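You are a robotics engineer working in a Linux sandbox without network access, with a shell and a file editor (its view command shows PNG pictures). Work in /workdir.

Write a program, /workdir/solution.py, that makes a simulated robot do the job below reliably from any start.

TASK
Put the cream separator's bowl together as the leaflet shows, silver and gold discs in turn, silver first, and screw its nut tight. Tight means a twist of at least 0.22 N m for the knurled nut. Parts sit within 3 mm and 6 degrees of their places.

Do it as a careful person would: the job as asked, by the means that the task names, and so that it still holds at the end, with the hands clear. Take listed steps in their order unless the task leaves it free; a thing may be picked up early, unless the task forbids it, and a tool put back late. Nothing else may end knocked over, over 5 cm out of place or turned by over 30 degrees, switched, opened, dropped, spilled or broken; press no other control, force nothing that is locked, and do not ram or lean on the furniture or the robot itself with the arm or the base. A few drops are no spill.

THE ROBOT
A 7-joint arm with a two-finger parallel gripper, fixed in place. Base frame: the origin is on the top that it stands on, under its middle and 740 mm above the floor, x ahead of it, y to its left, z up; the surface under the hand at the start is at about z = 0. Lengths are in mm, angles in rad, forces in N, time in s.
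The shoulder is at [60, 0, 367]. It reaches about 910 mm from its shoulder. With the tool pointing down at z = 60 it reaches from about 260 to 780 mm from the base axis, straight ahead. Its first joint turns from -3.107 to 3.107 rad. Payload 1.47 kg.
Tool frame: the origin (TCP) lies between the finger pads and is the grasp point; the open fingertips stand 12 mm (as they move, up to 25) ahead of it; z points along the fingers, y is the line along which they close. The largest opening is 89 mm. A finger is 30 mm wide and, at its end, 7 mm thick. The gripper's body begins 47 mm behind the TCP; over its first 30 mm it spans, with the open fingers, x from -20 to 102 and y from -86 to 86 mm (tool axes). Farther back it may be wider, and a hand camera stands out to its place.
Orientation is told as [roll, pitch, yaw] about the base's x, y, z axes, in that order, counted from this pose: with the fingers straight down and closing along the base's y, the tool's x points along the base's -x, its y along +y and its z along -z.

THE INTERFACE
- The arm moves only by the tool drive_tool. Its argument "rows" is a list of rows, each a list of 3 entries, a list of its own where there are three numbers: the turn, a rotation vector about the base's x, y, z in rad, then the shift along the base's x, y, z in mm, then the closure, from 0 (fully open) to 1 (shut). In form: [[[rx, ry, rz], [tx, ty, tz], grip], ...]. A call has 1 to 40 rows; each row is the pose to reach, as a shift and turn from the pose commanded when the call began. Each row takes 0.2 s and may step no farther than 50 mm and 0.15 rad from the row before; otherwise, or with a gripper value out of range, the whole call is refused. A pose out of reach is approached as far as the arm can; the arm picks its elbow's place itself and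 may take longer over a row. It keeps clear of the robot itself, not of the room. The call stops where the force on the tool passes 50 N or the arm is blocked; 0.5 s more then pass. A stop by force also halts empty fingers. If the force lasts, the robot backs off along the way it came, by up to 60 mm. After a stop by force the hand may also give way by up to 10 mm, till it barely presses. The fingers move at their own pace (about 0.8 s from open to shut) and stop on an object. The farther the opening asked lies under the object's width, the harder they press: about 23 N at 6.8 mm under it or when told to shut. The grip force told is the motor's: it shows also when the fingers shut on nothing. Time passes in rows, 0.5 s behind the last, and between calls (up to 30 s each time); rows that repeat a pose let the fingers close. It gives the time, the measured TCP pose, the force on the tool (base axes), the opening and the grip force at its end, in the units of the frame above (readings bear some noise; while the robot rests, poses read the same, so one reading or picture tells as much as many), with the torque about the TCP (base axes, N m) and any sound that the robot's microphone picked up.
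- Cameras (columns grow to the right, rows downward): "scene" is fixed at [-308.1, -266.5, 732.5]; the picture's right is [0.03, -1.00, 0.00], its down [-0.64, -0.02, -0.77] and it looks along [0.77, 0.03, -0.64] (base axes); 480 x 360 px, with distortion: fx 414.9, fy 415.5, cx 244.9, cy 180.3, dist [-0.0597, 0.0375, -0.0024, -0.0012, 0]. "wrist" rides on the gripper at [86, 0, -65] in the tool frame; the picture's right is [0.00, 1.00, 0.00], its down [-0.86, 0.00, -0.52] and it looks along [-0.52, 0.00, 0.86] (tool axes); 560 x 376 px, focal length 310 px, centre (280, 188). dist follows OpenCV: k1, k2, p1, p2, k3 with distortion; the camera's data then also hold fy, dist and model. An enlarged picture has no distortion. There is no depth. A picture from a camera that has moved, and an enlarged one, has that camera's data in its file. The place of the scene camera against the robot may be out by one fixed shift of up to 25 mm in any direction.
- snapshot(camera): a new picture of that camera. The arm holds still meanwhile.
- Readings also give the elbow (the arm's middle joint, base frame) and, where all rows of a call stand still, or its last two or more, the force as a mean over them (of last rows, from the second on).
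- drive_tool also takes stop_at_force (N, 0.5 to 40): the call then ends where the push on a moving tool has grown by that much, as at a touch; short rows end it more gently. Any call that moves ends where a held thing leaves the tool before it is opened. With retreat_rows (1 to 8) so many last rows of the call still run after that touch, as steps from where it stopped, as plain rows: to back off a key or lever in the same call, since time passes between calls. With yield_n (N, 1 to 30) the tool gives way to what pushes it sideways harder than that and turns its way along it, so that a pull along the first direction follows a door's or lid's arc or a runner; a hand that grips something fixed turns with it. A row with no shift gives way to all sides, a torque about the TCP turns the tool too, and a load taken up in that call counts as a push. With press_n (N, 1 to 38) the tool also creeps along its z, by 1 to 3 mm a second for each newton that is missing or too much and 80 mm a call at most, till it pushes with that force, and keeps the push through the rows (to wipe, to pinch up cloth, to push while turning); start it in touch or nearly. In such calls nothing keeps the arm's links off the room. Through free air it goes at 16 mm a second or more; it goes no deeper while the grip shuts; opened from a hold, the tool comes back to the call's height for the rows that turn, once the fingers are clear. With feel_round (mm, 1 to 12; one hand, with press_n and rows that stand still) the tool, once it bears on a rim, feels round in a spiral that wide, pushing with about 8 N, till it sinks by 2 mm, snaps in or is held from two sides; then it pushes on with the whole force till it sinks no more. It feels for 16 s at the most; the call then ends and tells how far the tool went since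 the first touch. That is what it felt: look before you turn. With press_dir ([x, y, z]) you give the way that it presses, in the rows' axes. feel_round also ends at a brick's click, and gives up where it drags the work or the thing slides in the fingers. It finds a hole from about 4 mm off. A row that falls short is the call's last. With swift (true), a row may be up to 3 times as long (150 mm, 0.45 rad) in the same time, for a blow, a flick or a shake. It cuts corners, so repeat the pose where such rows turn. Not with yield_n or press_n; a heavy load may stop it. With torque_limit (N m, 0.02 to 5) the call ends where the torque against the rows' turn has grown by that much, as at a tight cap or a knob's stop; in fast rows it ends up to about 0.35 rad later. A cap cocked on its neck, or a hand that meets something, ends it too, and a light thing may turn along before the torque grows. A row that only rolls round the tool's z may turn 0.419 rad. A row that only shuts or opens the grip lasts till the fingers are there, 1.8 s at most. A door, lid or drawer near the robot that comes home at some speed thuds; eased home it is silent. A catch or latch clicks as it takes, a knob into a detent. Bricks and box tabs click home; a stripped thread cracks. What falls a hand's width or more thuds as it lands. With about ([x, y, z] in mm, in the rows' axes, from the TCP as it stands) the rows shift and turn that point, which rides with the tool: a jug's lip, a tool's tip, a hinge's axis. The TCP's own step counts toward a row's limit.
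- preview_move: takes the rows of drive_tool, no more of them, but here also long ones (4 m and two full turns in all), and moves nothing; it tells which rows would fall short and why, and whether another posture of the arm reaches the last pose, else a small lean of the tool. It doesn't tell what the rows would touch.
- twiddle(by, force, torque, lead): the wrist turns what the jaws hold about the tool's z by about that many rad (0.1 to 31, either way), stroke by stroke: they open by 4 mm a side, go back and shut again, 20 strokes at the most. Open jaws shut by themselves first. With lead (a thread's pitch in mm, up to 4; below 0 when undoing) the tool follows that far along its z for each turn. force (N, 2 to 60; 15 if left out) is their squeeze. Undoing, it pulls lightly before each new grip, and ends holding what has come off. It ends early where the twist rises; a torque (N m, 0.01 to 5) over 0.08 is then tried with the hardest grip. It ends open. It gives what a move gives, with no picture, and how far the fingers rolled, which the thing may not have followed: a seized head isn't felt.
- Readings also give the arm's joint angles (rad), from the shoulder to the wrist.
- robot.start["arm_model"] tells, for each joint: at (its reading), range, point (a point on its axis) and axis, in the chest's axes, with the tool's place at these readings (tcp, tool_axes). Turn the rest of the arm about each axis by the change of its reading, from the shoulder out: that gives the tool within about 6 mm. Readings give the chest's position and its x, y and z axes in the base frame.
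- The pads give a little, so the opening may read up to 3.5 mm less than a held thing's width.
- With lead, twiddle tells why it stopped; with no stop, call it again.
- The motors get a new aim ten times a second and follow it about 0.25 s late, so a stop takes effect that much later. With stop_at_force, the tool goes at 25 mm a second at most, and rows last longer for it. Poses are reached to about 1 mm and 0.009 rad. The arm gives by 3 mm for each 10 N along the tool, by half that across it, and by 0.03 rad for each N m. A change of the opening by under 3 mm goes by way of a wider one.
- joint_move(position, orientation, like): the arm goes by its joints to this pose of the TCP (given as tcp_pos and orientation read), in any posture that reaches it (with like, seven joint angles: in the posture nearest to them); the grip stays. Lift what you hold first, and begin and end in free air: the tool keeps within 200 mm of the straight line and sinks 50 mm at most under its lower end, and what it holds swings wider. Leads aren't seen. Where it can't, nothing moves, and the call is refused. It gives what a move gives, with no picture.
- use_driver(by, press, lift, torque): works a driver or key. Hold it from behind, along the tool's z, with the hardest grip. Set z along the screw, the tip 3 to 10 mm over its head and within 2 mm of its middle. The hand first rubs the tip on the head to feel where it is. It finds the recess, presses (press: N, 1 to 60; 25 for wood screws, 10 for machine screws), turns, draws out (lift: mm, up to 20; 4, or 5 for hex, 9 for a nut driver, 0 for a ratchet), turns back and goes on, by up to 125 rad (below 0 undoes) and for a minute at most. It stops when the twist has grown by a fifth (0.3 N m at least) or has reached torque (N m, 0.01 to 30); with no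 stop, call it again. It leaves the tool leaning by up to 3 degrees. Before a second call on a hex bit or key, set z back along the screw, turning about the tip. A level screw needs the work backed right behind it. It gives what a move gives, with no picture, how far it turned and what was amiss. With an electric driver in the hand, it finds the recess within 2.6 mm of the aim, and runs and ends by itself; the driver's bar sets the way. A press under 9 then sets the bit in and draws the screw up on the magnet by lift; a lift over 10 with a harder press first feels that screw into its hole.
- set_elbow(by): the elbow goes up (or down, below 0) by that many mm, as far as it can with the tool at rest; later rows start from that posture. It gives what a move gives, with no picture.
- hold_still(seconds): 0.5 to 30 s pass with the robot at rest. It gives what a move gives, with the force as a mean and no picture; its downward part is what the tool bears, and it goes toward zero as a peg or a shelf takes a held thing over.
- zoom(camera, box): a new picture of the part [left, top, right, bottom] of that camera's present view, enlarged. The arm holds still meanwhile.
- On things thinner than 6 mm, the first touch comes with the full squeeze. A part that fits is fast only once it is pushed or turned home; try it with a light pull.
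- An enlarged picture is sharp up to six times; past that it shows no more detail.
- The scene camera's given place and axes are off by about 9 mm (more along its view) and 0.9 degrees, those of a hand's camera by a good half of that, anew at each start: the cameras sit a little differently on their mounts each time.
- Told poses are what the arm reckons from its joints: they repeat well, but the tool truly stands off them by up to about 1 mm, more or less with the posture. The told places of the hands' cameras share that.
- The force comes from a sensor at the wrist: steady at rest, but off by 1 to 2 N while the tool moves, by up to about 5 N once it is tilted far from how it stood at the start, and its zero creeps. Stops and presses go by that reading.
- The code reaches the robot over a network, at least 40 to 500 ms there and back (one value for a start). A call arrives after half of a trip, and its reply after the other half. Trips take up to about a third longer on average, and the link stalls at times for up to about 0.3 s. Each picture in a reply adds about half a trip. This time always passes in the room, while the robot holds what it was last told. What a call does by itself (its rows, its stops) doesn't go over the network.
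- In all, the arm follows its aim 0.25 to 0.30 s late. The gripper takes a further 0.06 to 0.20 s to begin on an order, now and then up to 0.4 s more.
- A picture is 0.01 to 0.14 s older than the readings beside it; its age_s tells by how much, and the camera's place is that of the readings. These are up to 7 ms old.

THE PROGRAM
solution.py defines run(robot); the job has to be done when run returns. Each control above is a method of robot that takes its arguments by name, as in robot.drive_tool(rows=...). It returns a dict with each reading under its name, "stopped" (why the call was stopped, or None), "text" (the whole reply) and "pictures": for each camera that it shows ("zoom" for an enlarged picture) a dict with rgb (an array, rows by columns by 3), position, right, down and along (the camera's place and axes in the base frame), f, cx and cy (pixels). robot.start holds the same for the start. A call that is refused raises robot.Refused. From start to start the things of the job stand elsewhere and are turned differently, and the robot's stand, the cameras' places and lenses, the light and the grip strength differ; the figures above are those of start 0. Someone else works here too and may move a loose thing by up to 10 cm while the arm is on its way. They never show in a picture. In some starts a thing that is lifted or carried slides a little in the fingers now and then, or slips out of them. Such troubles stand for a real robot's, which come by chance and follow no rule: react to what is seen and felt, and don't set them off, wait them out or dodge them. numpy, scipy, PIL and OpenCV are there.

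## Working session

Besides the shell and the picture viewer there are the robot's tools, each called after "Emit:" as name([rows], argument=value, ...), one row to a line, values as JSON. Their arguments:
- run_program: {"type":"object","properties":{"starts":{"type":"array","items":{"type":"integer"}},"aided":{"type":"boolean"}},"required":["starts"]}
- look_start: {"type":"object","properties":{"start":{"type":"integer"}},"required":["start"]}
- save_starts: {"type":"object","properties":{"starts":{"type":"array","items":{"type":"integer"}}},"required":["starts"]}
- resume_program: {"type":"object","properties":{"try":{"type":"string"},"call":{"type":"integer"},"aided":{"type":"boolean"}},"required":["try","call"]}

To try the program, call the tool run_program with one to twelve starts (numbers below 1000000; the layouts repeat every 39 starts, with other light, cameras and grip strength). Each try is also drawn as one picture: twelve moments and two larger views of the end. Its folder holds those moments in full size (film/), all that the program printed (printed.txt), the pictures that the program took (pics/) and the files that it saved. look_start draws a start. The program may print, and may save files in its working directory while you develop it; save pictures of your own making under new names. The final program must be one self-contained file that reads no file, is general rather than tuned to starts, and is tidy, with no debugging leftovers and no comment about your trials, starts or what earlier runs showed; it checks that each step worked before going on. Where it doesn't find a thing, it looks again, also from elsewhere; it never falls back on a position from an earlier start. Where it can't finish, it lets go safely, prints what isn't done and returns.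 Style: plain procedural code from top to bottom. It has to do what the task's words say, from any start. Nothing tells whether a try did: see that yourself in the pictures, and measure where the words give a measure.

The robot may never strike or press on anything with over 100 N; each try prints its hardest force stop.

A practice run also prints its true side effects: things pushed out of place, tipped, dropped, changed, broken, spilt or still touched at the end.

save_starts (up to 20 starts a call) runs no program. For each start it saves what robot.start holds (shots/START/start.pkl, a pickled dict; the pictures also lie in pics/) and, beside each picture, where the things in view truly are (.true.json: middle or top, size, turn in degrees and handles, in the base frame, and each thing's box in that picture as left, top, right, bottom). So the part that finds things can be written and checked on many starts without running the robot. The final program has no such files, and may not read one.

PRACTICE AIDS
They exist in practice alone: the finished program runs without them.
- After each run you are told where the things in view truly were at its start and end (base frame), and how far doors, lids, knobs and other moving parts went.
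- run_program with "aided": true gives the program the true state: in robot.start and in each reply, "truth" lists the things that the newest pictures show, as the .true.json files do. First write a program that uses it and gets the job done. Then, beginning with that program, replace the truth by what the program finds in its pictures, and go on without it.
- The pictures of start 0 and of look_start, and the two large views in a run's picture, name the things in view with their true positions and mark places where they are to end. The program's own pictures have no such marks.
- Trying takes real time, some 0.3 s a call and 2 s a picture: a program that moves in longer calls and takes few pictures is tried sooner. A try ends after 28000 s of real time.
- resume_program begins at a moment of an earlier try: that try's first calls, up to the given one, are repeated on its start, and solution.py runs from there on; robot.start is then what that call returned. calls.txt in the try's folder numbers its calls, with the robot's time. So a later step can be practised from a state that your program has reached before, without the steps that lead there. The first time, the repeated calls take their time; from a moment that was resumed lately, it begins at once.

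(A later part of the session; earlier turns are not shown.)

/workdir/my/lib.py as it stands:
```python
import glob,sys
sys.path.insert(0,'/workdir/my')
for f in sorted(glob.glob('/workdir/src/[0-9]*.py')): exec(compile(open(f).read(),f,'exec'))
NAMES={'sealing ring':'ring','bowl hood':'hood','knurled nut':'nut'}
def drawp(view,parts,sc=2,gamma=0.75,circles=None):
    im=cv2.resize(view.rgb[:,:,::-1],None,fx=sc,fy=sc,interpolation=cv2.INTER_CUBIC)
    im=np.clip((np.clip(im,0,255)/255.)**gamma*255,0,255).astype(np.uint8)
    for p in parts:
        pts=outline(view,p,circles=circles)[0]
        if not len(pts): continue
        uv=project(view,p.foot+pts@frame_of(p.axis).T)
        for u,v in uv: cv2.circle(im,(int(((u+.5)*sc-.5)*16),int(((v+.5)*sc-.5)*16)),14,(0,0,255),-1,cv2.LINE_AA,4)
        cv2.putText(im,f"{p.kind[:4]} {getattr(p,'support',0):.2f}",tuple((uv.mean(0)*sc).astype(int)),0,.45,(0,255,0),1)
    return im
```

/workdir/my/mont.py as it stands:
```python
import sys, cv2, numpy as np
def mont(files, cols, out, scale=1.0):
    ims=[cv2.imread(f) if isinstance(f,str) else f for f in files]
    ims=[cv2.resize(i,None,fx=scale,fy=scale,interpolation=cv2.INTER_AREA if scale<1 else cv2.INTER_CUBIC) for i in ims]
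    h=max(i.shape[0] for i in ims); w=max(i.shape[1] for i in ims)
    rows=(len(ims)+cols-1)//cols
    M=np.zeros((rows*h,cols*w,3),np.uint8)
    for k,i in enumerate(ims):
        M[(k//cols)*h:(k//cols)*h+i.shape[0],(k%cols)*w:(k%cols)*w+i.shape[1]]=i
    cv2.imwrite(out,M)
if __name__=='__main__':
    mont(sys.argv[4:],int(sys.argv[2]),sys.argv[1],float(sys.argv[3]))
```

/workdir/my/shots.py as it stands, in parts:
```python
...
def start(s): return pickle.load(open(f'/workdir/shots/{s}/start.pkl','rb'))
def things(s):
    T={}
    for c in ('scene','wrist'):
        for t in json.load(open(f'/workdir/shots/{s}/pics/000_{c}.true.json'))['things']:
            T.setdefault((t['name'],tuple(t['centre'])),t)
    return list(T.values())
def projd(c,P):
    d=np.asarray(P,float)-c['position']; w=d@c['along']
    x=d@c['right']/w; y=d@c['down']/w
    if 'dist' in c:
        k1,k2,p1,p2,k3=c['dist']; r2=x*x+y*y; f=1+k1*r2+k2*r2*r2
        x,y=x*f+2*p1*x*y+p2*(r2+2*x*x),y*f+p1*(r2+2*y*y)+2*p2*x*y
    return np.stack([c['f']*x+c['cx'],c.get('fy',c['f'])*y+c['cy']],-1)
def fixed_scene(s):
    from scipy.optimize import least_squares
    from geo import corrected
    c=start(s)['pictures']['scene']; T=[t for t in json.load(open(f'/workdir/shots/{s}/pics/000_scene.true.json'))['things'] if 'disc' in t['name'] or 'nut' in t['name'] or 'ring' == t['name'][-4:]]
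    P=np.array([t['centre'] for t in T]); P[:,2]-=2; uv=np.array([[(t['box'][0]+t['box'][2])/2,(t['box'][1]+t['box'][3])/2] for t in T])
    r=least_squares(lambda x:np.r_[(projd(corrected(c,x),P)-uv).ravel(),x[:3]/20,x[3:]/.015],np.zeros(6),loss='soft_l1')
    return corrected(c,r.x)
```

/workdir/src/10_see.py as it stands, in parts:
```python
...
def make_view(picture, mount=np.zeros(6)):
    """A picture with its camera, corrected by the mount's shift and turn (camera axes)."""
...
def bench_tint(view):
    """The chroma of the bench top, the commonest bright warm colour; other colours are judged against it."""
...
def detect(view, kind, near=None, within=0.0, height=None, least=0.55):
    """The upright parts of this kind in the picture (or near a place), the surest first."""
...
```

View /workdir/my/m1.png

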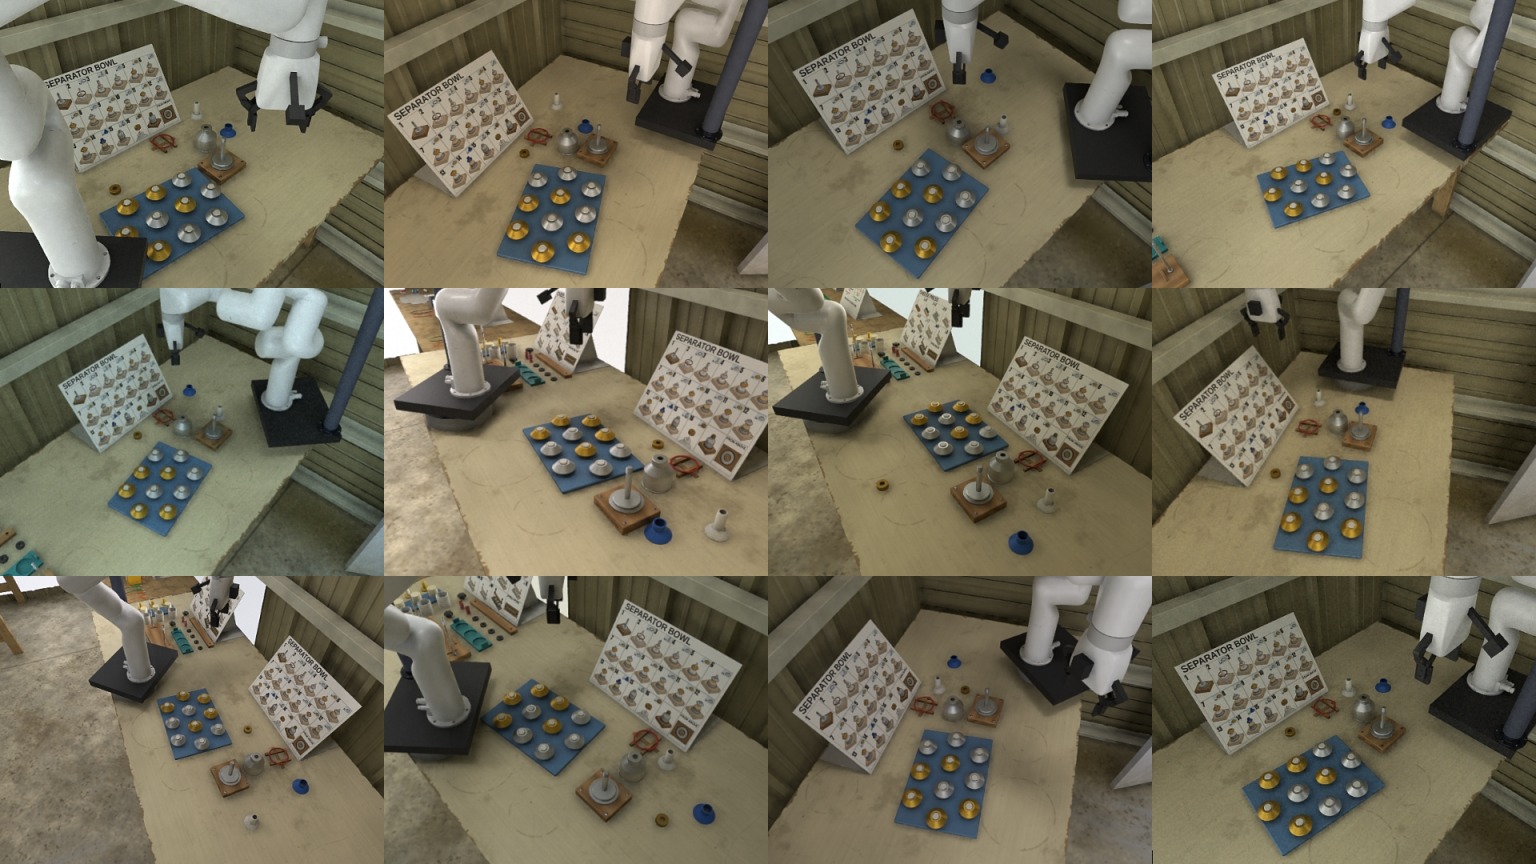

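```bash
cd /workdir/my; cat > a.py <<'E'
from shots import *
from mont import mont
import numpy as np
ims=[]
for s in range(39):
    T=things(s); st=start(s)
    def dplate(c): return np.hypot(max(c[0]-145,0),max(-125-c[1],c[1]-215,0))
    P=[t for t in T if any(k in t['name'] for k in('disc','nut','ring','hood','distrib')) and t['name'] in('silver disc','gold disc','necked disc','knurled nut','sealing ring','bowl hood','distributor')]
    L=[t for t in T if 'leaf' in t['name'] or 'sheet' in t['name']]
    B=[t for t in T if 'board' in t['name']]
    m=min(P,key=lambda t:dplate(t['centre']))
    out=f"{s} n{len(P)} chest {st['chest position']} plate {m['name']} {dplate(m['centre']):.0f}"
    if B:
        b=np.array(B[0]['centre'][:2]); far=max(P,key=lambda t:np.linalg.norm(t['centre'][:2]-b))
        out+=f" board {b} far {far['name']} {np.linalg.norm(far['centre'][:2]-b):.0f}"
        if L:
            l=min(L,key=lambda t:np.linalg.norm(t['centre'][:2]-b)); y=np.radians(l['yaw']); n=np.array([-np.sin(y),np.cos(y)])
            d=[(-(np.array(t['centre'][:2])-l['centre'][:2])@n-96.5,t['name']) for t in P]
            out+=f" leaf {min(d)[0]:.0f} {min(d)[1]}"
    print(out)
print(set(t['name'] for s in range(39) for t in things(s)))
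for s in (0,9,5,2,7,10):
    c=fixed_scene(s); im=cv2.resize(c['rgb'][:,:,::-1],None,fx=1.3,fy=1.3) if 'rgb' in c else None
    for z in(70,100):
        uv=projd(c,[[-140,-125,z],[145,-125,z],[145,215,z],[-140,215,z]])*1.3
        cv2.polylines(im,[uv.astype(np.int32)],True,(0,255,0),1)
    ims.append(im)
mont(ims,3,'m1.png')
E
python3 a.py
```

```text
0 n15 chest [-0.1, 0.1, 367.1] plate gold disc 27 board [ 278. -169.] far distributor 497
1 n15 chest [0.1, -0.0, 366.8] plate necked disc 175 board [214. 622.] far distributor 518
2 n15 chest [-0.0, -0.2, 367.1] plate distributor 196
3 n15 chest [0.0, -0.0, 367.0] plate necked disc 87
4 n15 chest [-0.1, 0.1, 366.9] plate distributor 141
5 n15 chest [0.0, 0.1, 366.9] plate gold disc 182 board [450. -95.] far distributor 442
6 n15 chest [-0.1, 0.1, 367.0] plate gold disc 178 board [446.   7.] far necked disc 473
7 n15 chest [0.1, -0.1, 366.9] plate necked disc 86
8 n15 chest [0.2, 0.0, 366.9] plate gold disc 80 board [348. -84.] far necked disc 505
9 n15 chest [-0.1, -0.0, 367.0] plate gold disc 54 board [322.  45.] far necked disc 551
10 n15 chest [-0.0, 0.0, 367.0] plate necked disc 183
11 n15 chest [0.0, -0.0, 366.9] plate bowl hood 204
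12 n15 chest [0.1, 0.1, 367.2] plate necked disc 146
13 n15 chest [0.0, 0.0, 366.9] plate bowl hood 190
14 n15 chest [-0.0, -0.1, 367.0] plate distributor 134 board [565. 377.] far knurled nut 557
15 n15 chest [-0.0, 0.0, 367.1] plate knurled nut 80 board [177. 651.] far bowl hood 615
16 n15 chest [-0.1, -0.0, 367.0] plate distributor 110
17 n15 chest [-0.0, 0.3, 367.0] plate gold disc 29
18 n15 chest [0.1, -0.0, 367.0] plate distributor 134
19 n15 chest [0.1, 0.0, 366.8] plate knurled nut 33
20 n15 chest [-0.1, 0.2, 367.0] plate gold disc 127 board [ 395. -100.] far distributor 446
21 n15 chest [0.1, 0.0, 366.9] plate distributor 110
22 n15 chest [-0.0, -0.0, 367.1] plate necked disc 123
23 n15 chest [-0.0, -0.1, 367.0] plate gold disc 112
24 n15 chest [0.1, 0.1, 367.1] plate distributor 92 board [511. 379.] far necked disc 559
25 n15 chest [0.0, -0.3, 366.9] plate gold disc 96 board [362. -85.] far necked disc 496
26 n15 chest [-0.0, -0.0, 367.0] plate gold disc 150 board [417. -83.] far distributor 453
27 n15 chest [0.2, -0.0, 367.1] plate necked disc 211
28 n15 chest [0.0, -0.2, 367.1] plate gold disc 76 board [345. -39.] far distributor 509
29 n15 chest [-0.0, -0.0, 366.9] plate bowl hood 112
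30 n15 chest [0.1, 0.0, 366.9] plate necked disc 115
31 n15 chest [0.0, 0.1, 367.1] plate necked disc 131 board [623. 271.] far distributor 543
32 n15 chest [0.2, -0.0, 367.0] plate gold disc 107 board [375. -41.] far distributor 507
33 n15 chest [0.1, -0.1, 367.0] plate necked disc 79
34 n15 chest [-0.0, 0.2, 367.0] plate distributor 51 board [501. 399.] far necked disc 479
35 n15 chest [-0.1, 0.1, 366.9] plate distributor 117
36 n15 chest [0.0, 0.1, 367.2] plate necked disc 138 board [575. 347.] far distributor 546
37 n15 chest [-0.1, 0.0, 366.8] plate gold disc 58 board [ 327. -104.] far distributor 543
38 n15 chest [-0.1, -0.1, 367.0] plate gold disc 177 board [446.  43.] far necked disc 436
{'knurled nut', 'sealing ring', 'drying board', 'distributor', 'silver disc', 'gold disc', 'separator leaflet', 'bowl hood', 'ring rest', 'necked disc'}
```

View /workdir/my/m1.png

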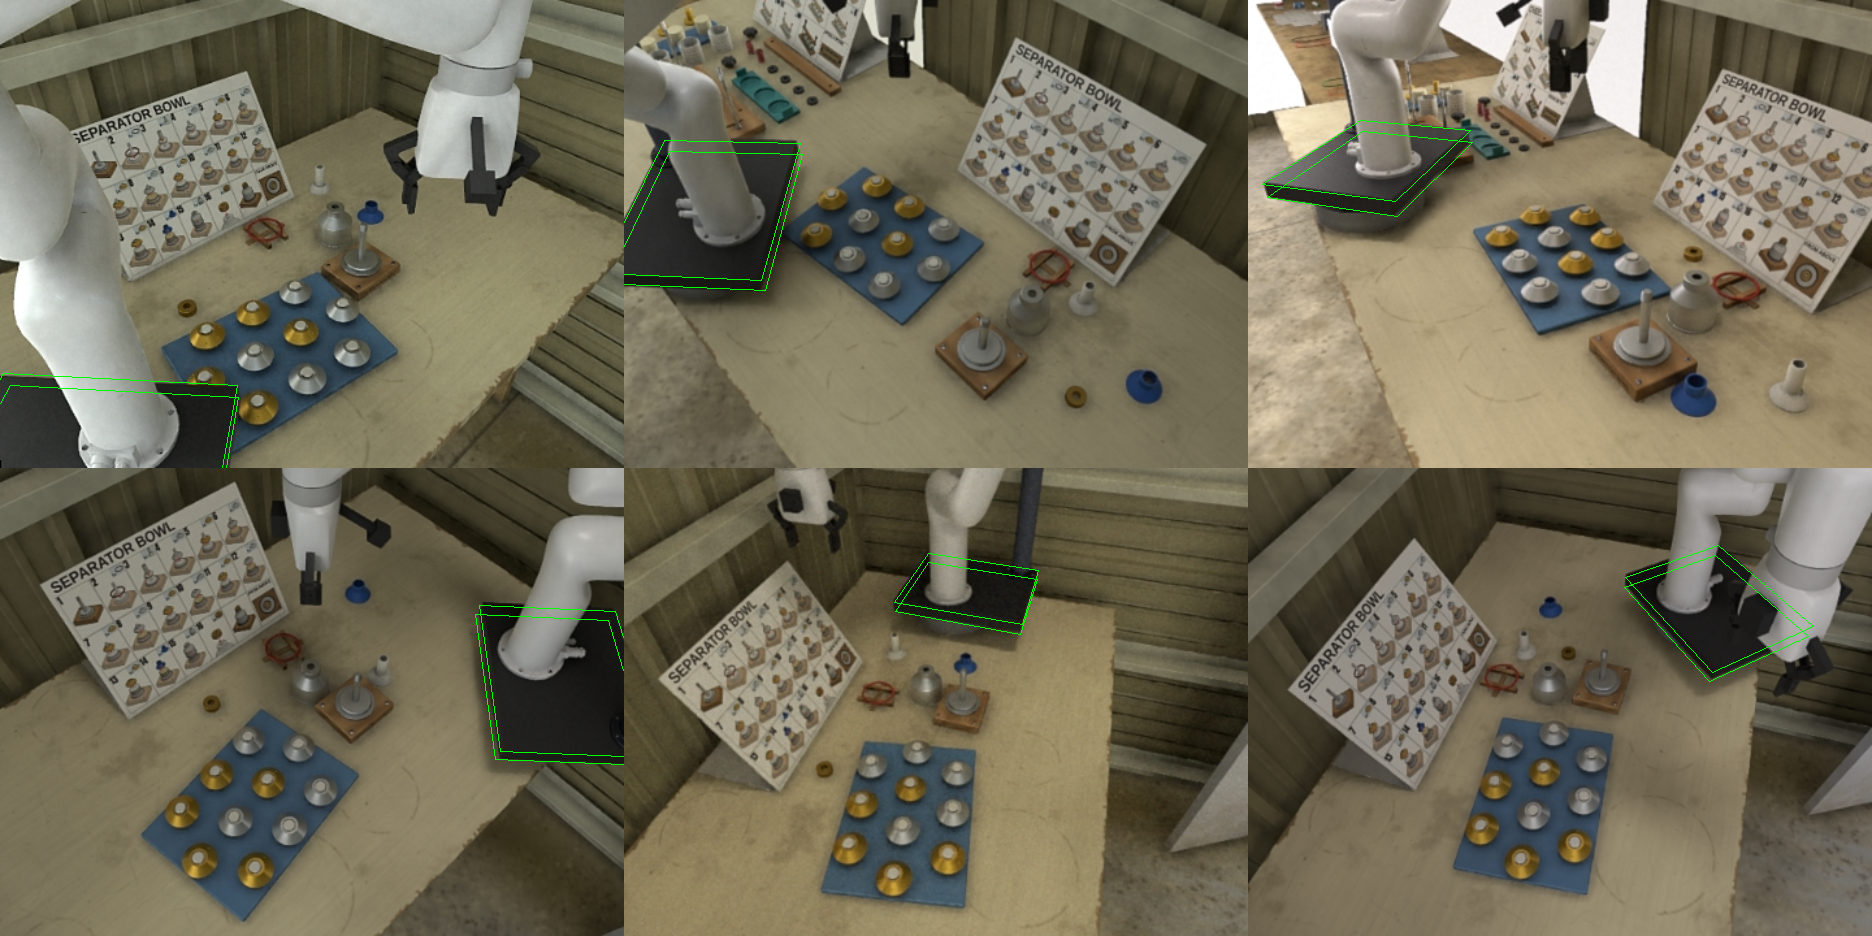

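```bash
cd /workdir/my; cat > a.py <<'E'
from shots import *
import numpy as np
for s in range(39):
    T=things(s); st=start(s)
    P=[t for t in T if t['name'] in('silver disc','gold disc','necked disc','knurled nut','sealing ring','bowl hood','distributor')]
    L=[t for t in T if 'leaf' in t['name']]
    D=np.array([t['centre'][:2] for t in P if t['name'] in('silver disc','gold disc')]); b=D.mean(0)
    out=f"{s} tcp {np.round(st['tcp_pos'])} b {np.round(b)} r {np.hypot(b[0]-60,b[1]):.0f}"
    for l in L:
        y=np.radians(l['yaw']); n=np.array([-np.sin(y),np.cos(y)]); u=np.array([np.cos(y),np.sin(y)])
        d=[(-(np.array(t['centre'][:2])-l['centre'][:2])@n-96.5,t['name']) for t in P]
        out+=f" leaf {min(d)[0]:.0f} {min(d)[1]} origin {(np.array(l['centre'][:2]))@n-96.5:.0f}"
        out+=' '+' '.join(f"{t['name'][:3]}({(np.array(t['centre'][:2])-l['centre'][:2])@u:.0f},{-(np.array(t['centre'][:2])-l['centre'][:2])@n-96.5:.0f})" for t in P if t['name'] not in('silver disc','gold disc'))
    print(out)
E
python3 a.py
```

```text
0 tcp [ 224. -395.  367.] b [ 278. -169.] r 276
1 tcp [ 94. 389. 334.] b [214. 622.] r 640
2 tcp [479.  66. 350.] b [576. 299.] r 596
3 tcp [212. 320. 322.] b [194. 624.] r 638
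4 tcp [460. -54. 313.] b [539. 299.] r 565
5 tcp [455. -83. 335.] b [450. -95.] r 401
6 tcp [457.  75. 373.] b [446.   7.] r 386
7 tcp [ 330. -211.  338.] b [683. 104.] r 632 leaf 62 knurled nut origin 166 sea(101,85) dis(267,69) nec(266,258) bow(137,195) knu(-137,62)
8 tcp [373. 118. 389.] b [348. -84.] r 301
9 tcp [376. 106. 386.] b [322.  45.] r 266
10 tcp [278. 392. 372.] b [563. 258.] r 566
11 tcp [ 39. 426. 416.] b [234. 624.] r 648
12 tcp [400. 168. 358.] b [534. 457.] r 659
13 tcp [344. 310. 415.] b [258. 554.] r 589
14 tcp [326. 365. 368.] b [565. 378.] r 631
15 tcp [ 86. 409. 316.] b [177. 651.] r 661
16 tcp [-116.  393.  374.] b [198. 605.] r 620
17 tcp [393. 362. 361.] b [305. 174.] r 301 leaf 64 sealing ring origin 452 sea(92,64) dis(371,232) nec(261,304) bow(93,192) knu(187,136)
18 tcp [409. 239. 356.] b [202. 652.] r 667
19 tcp [106. 420. 384.] b [366. 593.] r 668
20 tcp [452. -95. 322.] b [ 395. -100.] r 349
21 tcp [ 380. -198.  409.] b [678. 109.] r 627 leaf 52 knurled nut origin 163 sea(118,87) dis(268,93) nec(230,244) bow(95,204) knu(-76,52)
22 tcp [239. 384. 394.] b [233. 632.] r 656
23 tcp [ 263. -248.  393.] b [380. -30.] r 322
24 tcp [392. 245. 381.] b [511. 379.] r 589
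25 tcp [ 282. -381.  321.] b [362. -84.] r 313
26 tcp [457. -77. 373.] b [417. -82.] r 367
27 tcp [463.  -1. 333.] b [665. 241.] r 651
28 tcp [ 259. -282.  339.] b [345. -39.] r 287
29 tcp [247. 318. 361.] b [562. 346.] r 610
30 tcp [440. 304. 342.] b [245. 652.] r 678
31 tcp [434. 297. 360.] b [623. 271.] r 625
32 tcp [ 451. -106.  354.] b [375. -41.] r 318
33 tcp [366. 138. 381.] b [270. 633.] r 667
34 tcp [309. 434. 384.] b [500. 399.] r 594
35 tcp [457. -77. 310.] b [618. 309.] r 638
36 tcp [384. 323. 415.] b [575. 347.] r 621
37 tcp [ 424. -155.  379.] b [ 327. -104.] r 287
38 tcp [365. 137. 317.] b [446.  43.] r 388
```

```bash
cd /workdir/my; cat > a.py <<'E'
from lib import *
from shots import *
import json
out={}
for s in range(39):
    c=fixed_scene(s)
    v=make_view(c); v.tint=bench_tint(v)
    T=things(s)
    hood=[t for t in T if t['name']=='bowl hood'][0]
    f=detect(v,'base',np.array(hood['centre']),350,least=0.3)
    print(s,[(np.round(p.foot[:2]),round(p.support,2),round(p.roundness,2)) for p in f[:2]])
    if f: out[s]=list(f[0].foot[:2])
json.dump(out,open('bases.json','w'))
E
python3 a.py; ls ../runs/007 ../runs/007/* | head -40; cat ../runs/007/*/printed.txt 2>/dev/null | tail -30 || true
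```

```text
0 [(array([ 484., -310.]), 0.63, 0.4)]
1 [(array([223., 337.]), 0.59, 0.43)]
2 [(array([397.,  82.]), 0.63, 0.44)]
3 [(array([224., 340.]), 0.69, 0.32)]
4 [(array([330.,  85.]), 0.41, 0.47)]
5 [(array([ 620., -309.]), 0.65, 0.56)]
6 [(array([ 586., -272.]), 0.78, 0.59)]
7 [(array([387., 127.]), 0.84, 0.45)]
8 [(array([ 584., -272.]), 0.85, 0.69)]
9 [(array([ 515., -202.]), 0.75, 0.47)]
10 [(array([325.,  81.]), 0.68, 0.45)]
11 [(array([224., 338.]), 0.62, 0.46)]
12 [(array([327., 222.]), 0.61, 0.37)]
13 [(array([225., 238.]), 0.54, 0.4), (array([225., 261.]), 0.46, 0.32)]
14 [(array([396., 148.]), 0.55, 0.33)]
15 [(array([221., 343.]), 0.61, 0.42)]
16 [(array([222., 336.]), 0.65, 0.52)]
17 [(array([607., 170.]), 0.72, 0.5)]
18 [(array([225., 334.]), 0.58, 0.31)]
19 [(array([184., 365.]), 0.66, 0.39)]
20 [(array([ 549., -310.]), 0.51, 0.47)]
21 [(array([389., 128.]), 0.7, 0.58)]
22 [(array([225., 338.]), 0.73, 0.39)]
23 [(array([ 515., -271.]), 0.78, 0.66)]
24 [(array([326., 152.]), 0.58, 0.4)]
25 [(array([ 552., -306.]), 0.52, 0.46)]
26 [(array([ 583., -271.]), 0.79, 0.68)]
27 [(array([396.,  83.]), 0.7, 0.38)]
28 [(array([ 515., -272.]), 0.79, 0.7)]
29 [(array([326., 152.]), 0.63, 0.47), (array([528.,  35.]), 0.51, 0.36)]
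30 [(array([224., 338.]), 0.7, 0.47)]
31 [(array([396.,  83.]), 0.53, 0.45)]
32 [(array([ 551., -236.]), 0.77, 0.48)]
33 [(array([225., 337.]), 0.61, 0.5)]
34 [(array([326., 151.]), 0.76, 0.45)]
35 [(array([396.,  80.]), 0.77, 0.33)]
36 [(array([395.,  80.]), 0.78, 0.46)]
37 [(array([ 549., -307.]), 0.8, 0.68)]
38 [(array([ 550., -237.]), 0.71, 0.5)]ls: cannot access '../runs/007': No such file or directory
ls: cannot access '../runs/007/*': No such file or directory
```

```bash
cd /workdir; ls runs runs/*7* runs/*7*/pics | head -70; cat runs/*7*/printed.txt | tail -32 | cut -c1-600
```

```text
runs:
003_start2
004_start2
005_start2
006_start2
007_start2

runs/007_start2:
calls.txt
film
film.png
pics
printed.txt
solution.py

runs/007_start2/pics:
000_scene.json
000_scene.png
000_wrist.json
000_wrist.png
008_zoom.json
008_zoom.png
010_scene.json
010_scene.png
012_zoom.json
012_zoom.png
013_scene.json
013_scene.png
016_scene.json
016_scene.png
018_scene.json
018_scene.png
020_zoom.json
020_zoom.png
021_scene.json
021_scene.png
028_zoom.json
028_zoom.png
030_scene.json
030_scene.png
032_zoom.json
032_zoom.png
033_scene.json
033_scene.png
036_scene.json
036_scene.png
038_scene.json
038_scene.png
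040_zoom.json
040_zoom.png
041_scene.json
041_scene.png
048_zoom.json
048_zoom.png
050_scene.json
050_scene.png
052_zoom.json
052_zoom.png
053_scene.json
053_scene.png
056_scene.json
056_scene.png
058_scene.json
058_scene.png
060_zoom.json
060_zoom.png
061_scene.json
061_scene.png
068_zoom.json
068_zoom.png
  TRUE knurled nut [396.0, 85.0, 130.0] [34.0, 32.0, 14.0] 0 [123.0, 137.0]
time_s: 284.4
tcp_pos: [395.1, 85.6, 145.3]
orientation: [0.007, -0.003, 1.321]
ft_force: [0.1, -0.1, -0.2]
mean force: [0.22, -0.06, -0.23]
moment: [0.01, 0.02, 0.0]
grip_width: 51.2
grasp_force: 0.0
joint angles: [0.084, -0.026, 0.166, 2.691, 0.023, 0.48, 2.049]
elbow: [102.9, 12.0, 661.1]
chest position: [-0.0, -0.2, 367.1]
chest axes: [[1.0, 0.0, 0.0], [0.0, 1.0, 0.0], [0.0, 0.0, 1.0]]
fingers rolled: 12.008
strokes: 5
  TRUE knurled nut [396.0, 85.0, 127.0] [34.0, 32.0, 14.0] 0 [120.0, 134.0]
time_s: 330.9
tcp_pos: [394.7, 84.9, 143.6]
orientation: [-0.003, -0.018, -2.522]
ft_force: [0.2, -0.1, -0.7]
mean force: [0.15, 0.06, -0.6]
moment: [0.01, 0.04, 0.01]
grip_width: 51.2
grasp_force: 0.1
joint angles: [0.119, -0.014, 0.131, 2.681, -0.002, 0.494, -0.368]
elbow: [107.0, 11.9, 660.9]
chest position: [-0.0, -0.2, 367.1]
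chest axes: [[1.0, 0.0, 0.0], [0.0, 1.0, 0.0], [0.0, 0.0, 1.0]]
fingers rolled: 7.627
strokes: 5
stopped: the twist at the wrist rose to the torque asked for
  TRUE knurled nut [396.0, 85.0, 125.0] [34.0, 32.0, 14.0] 0 [118.0, 132.0]
```

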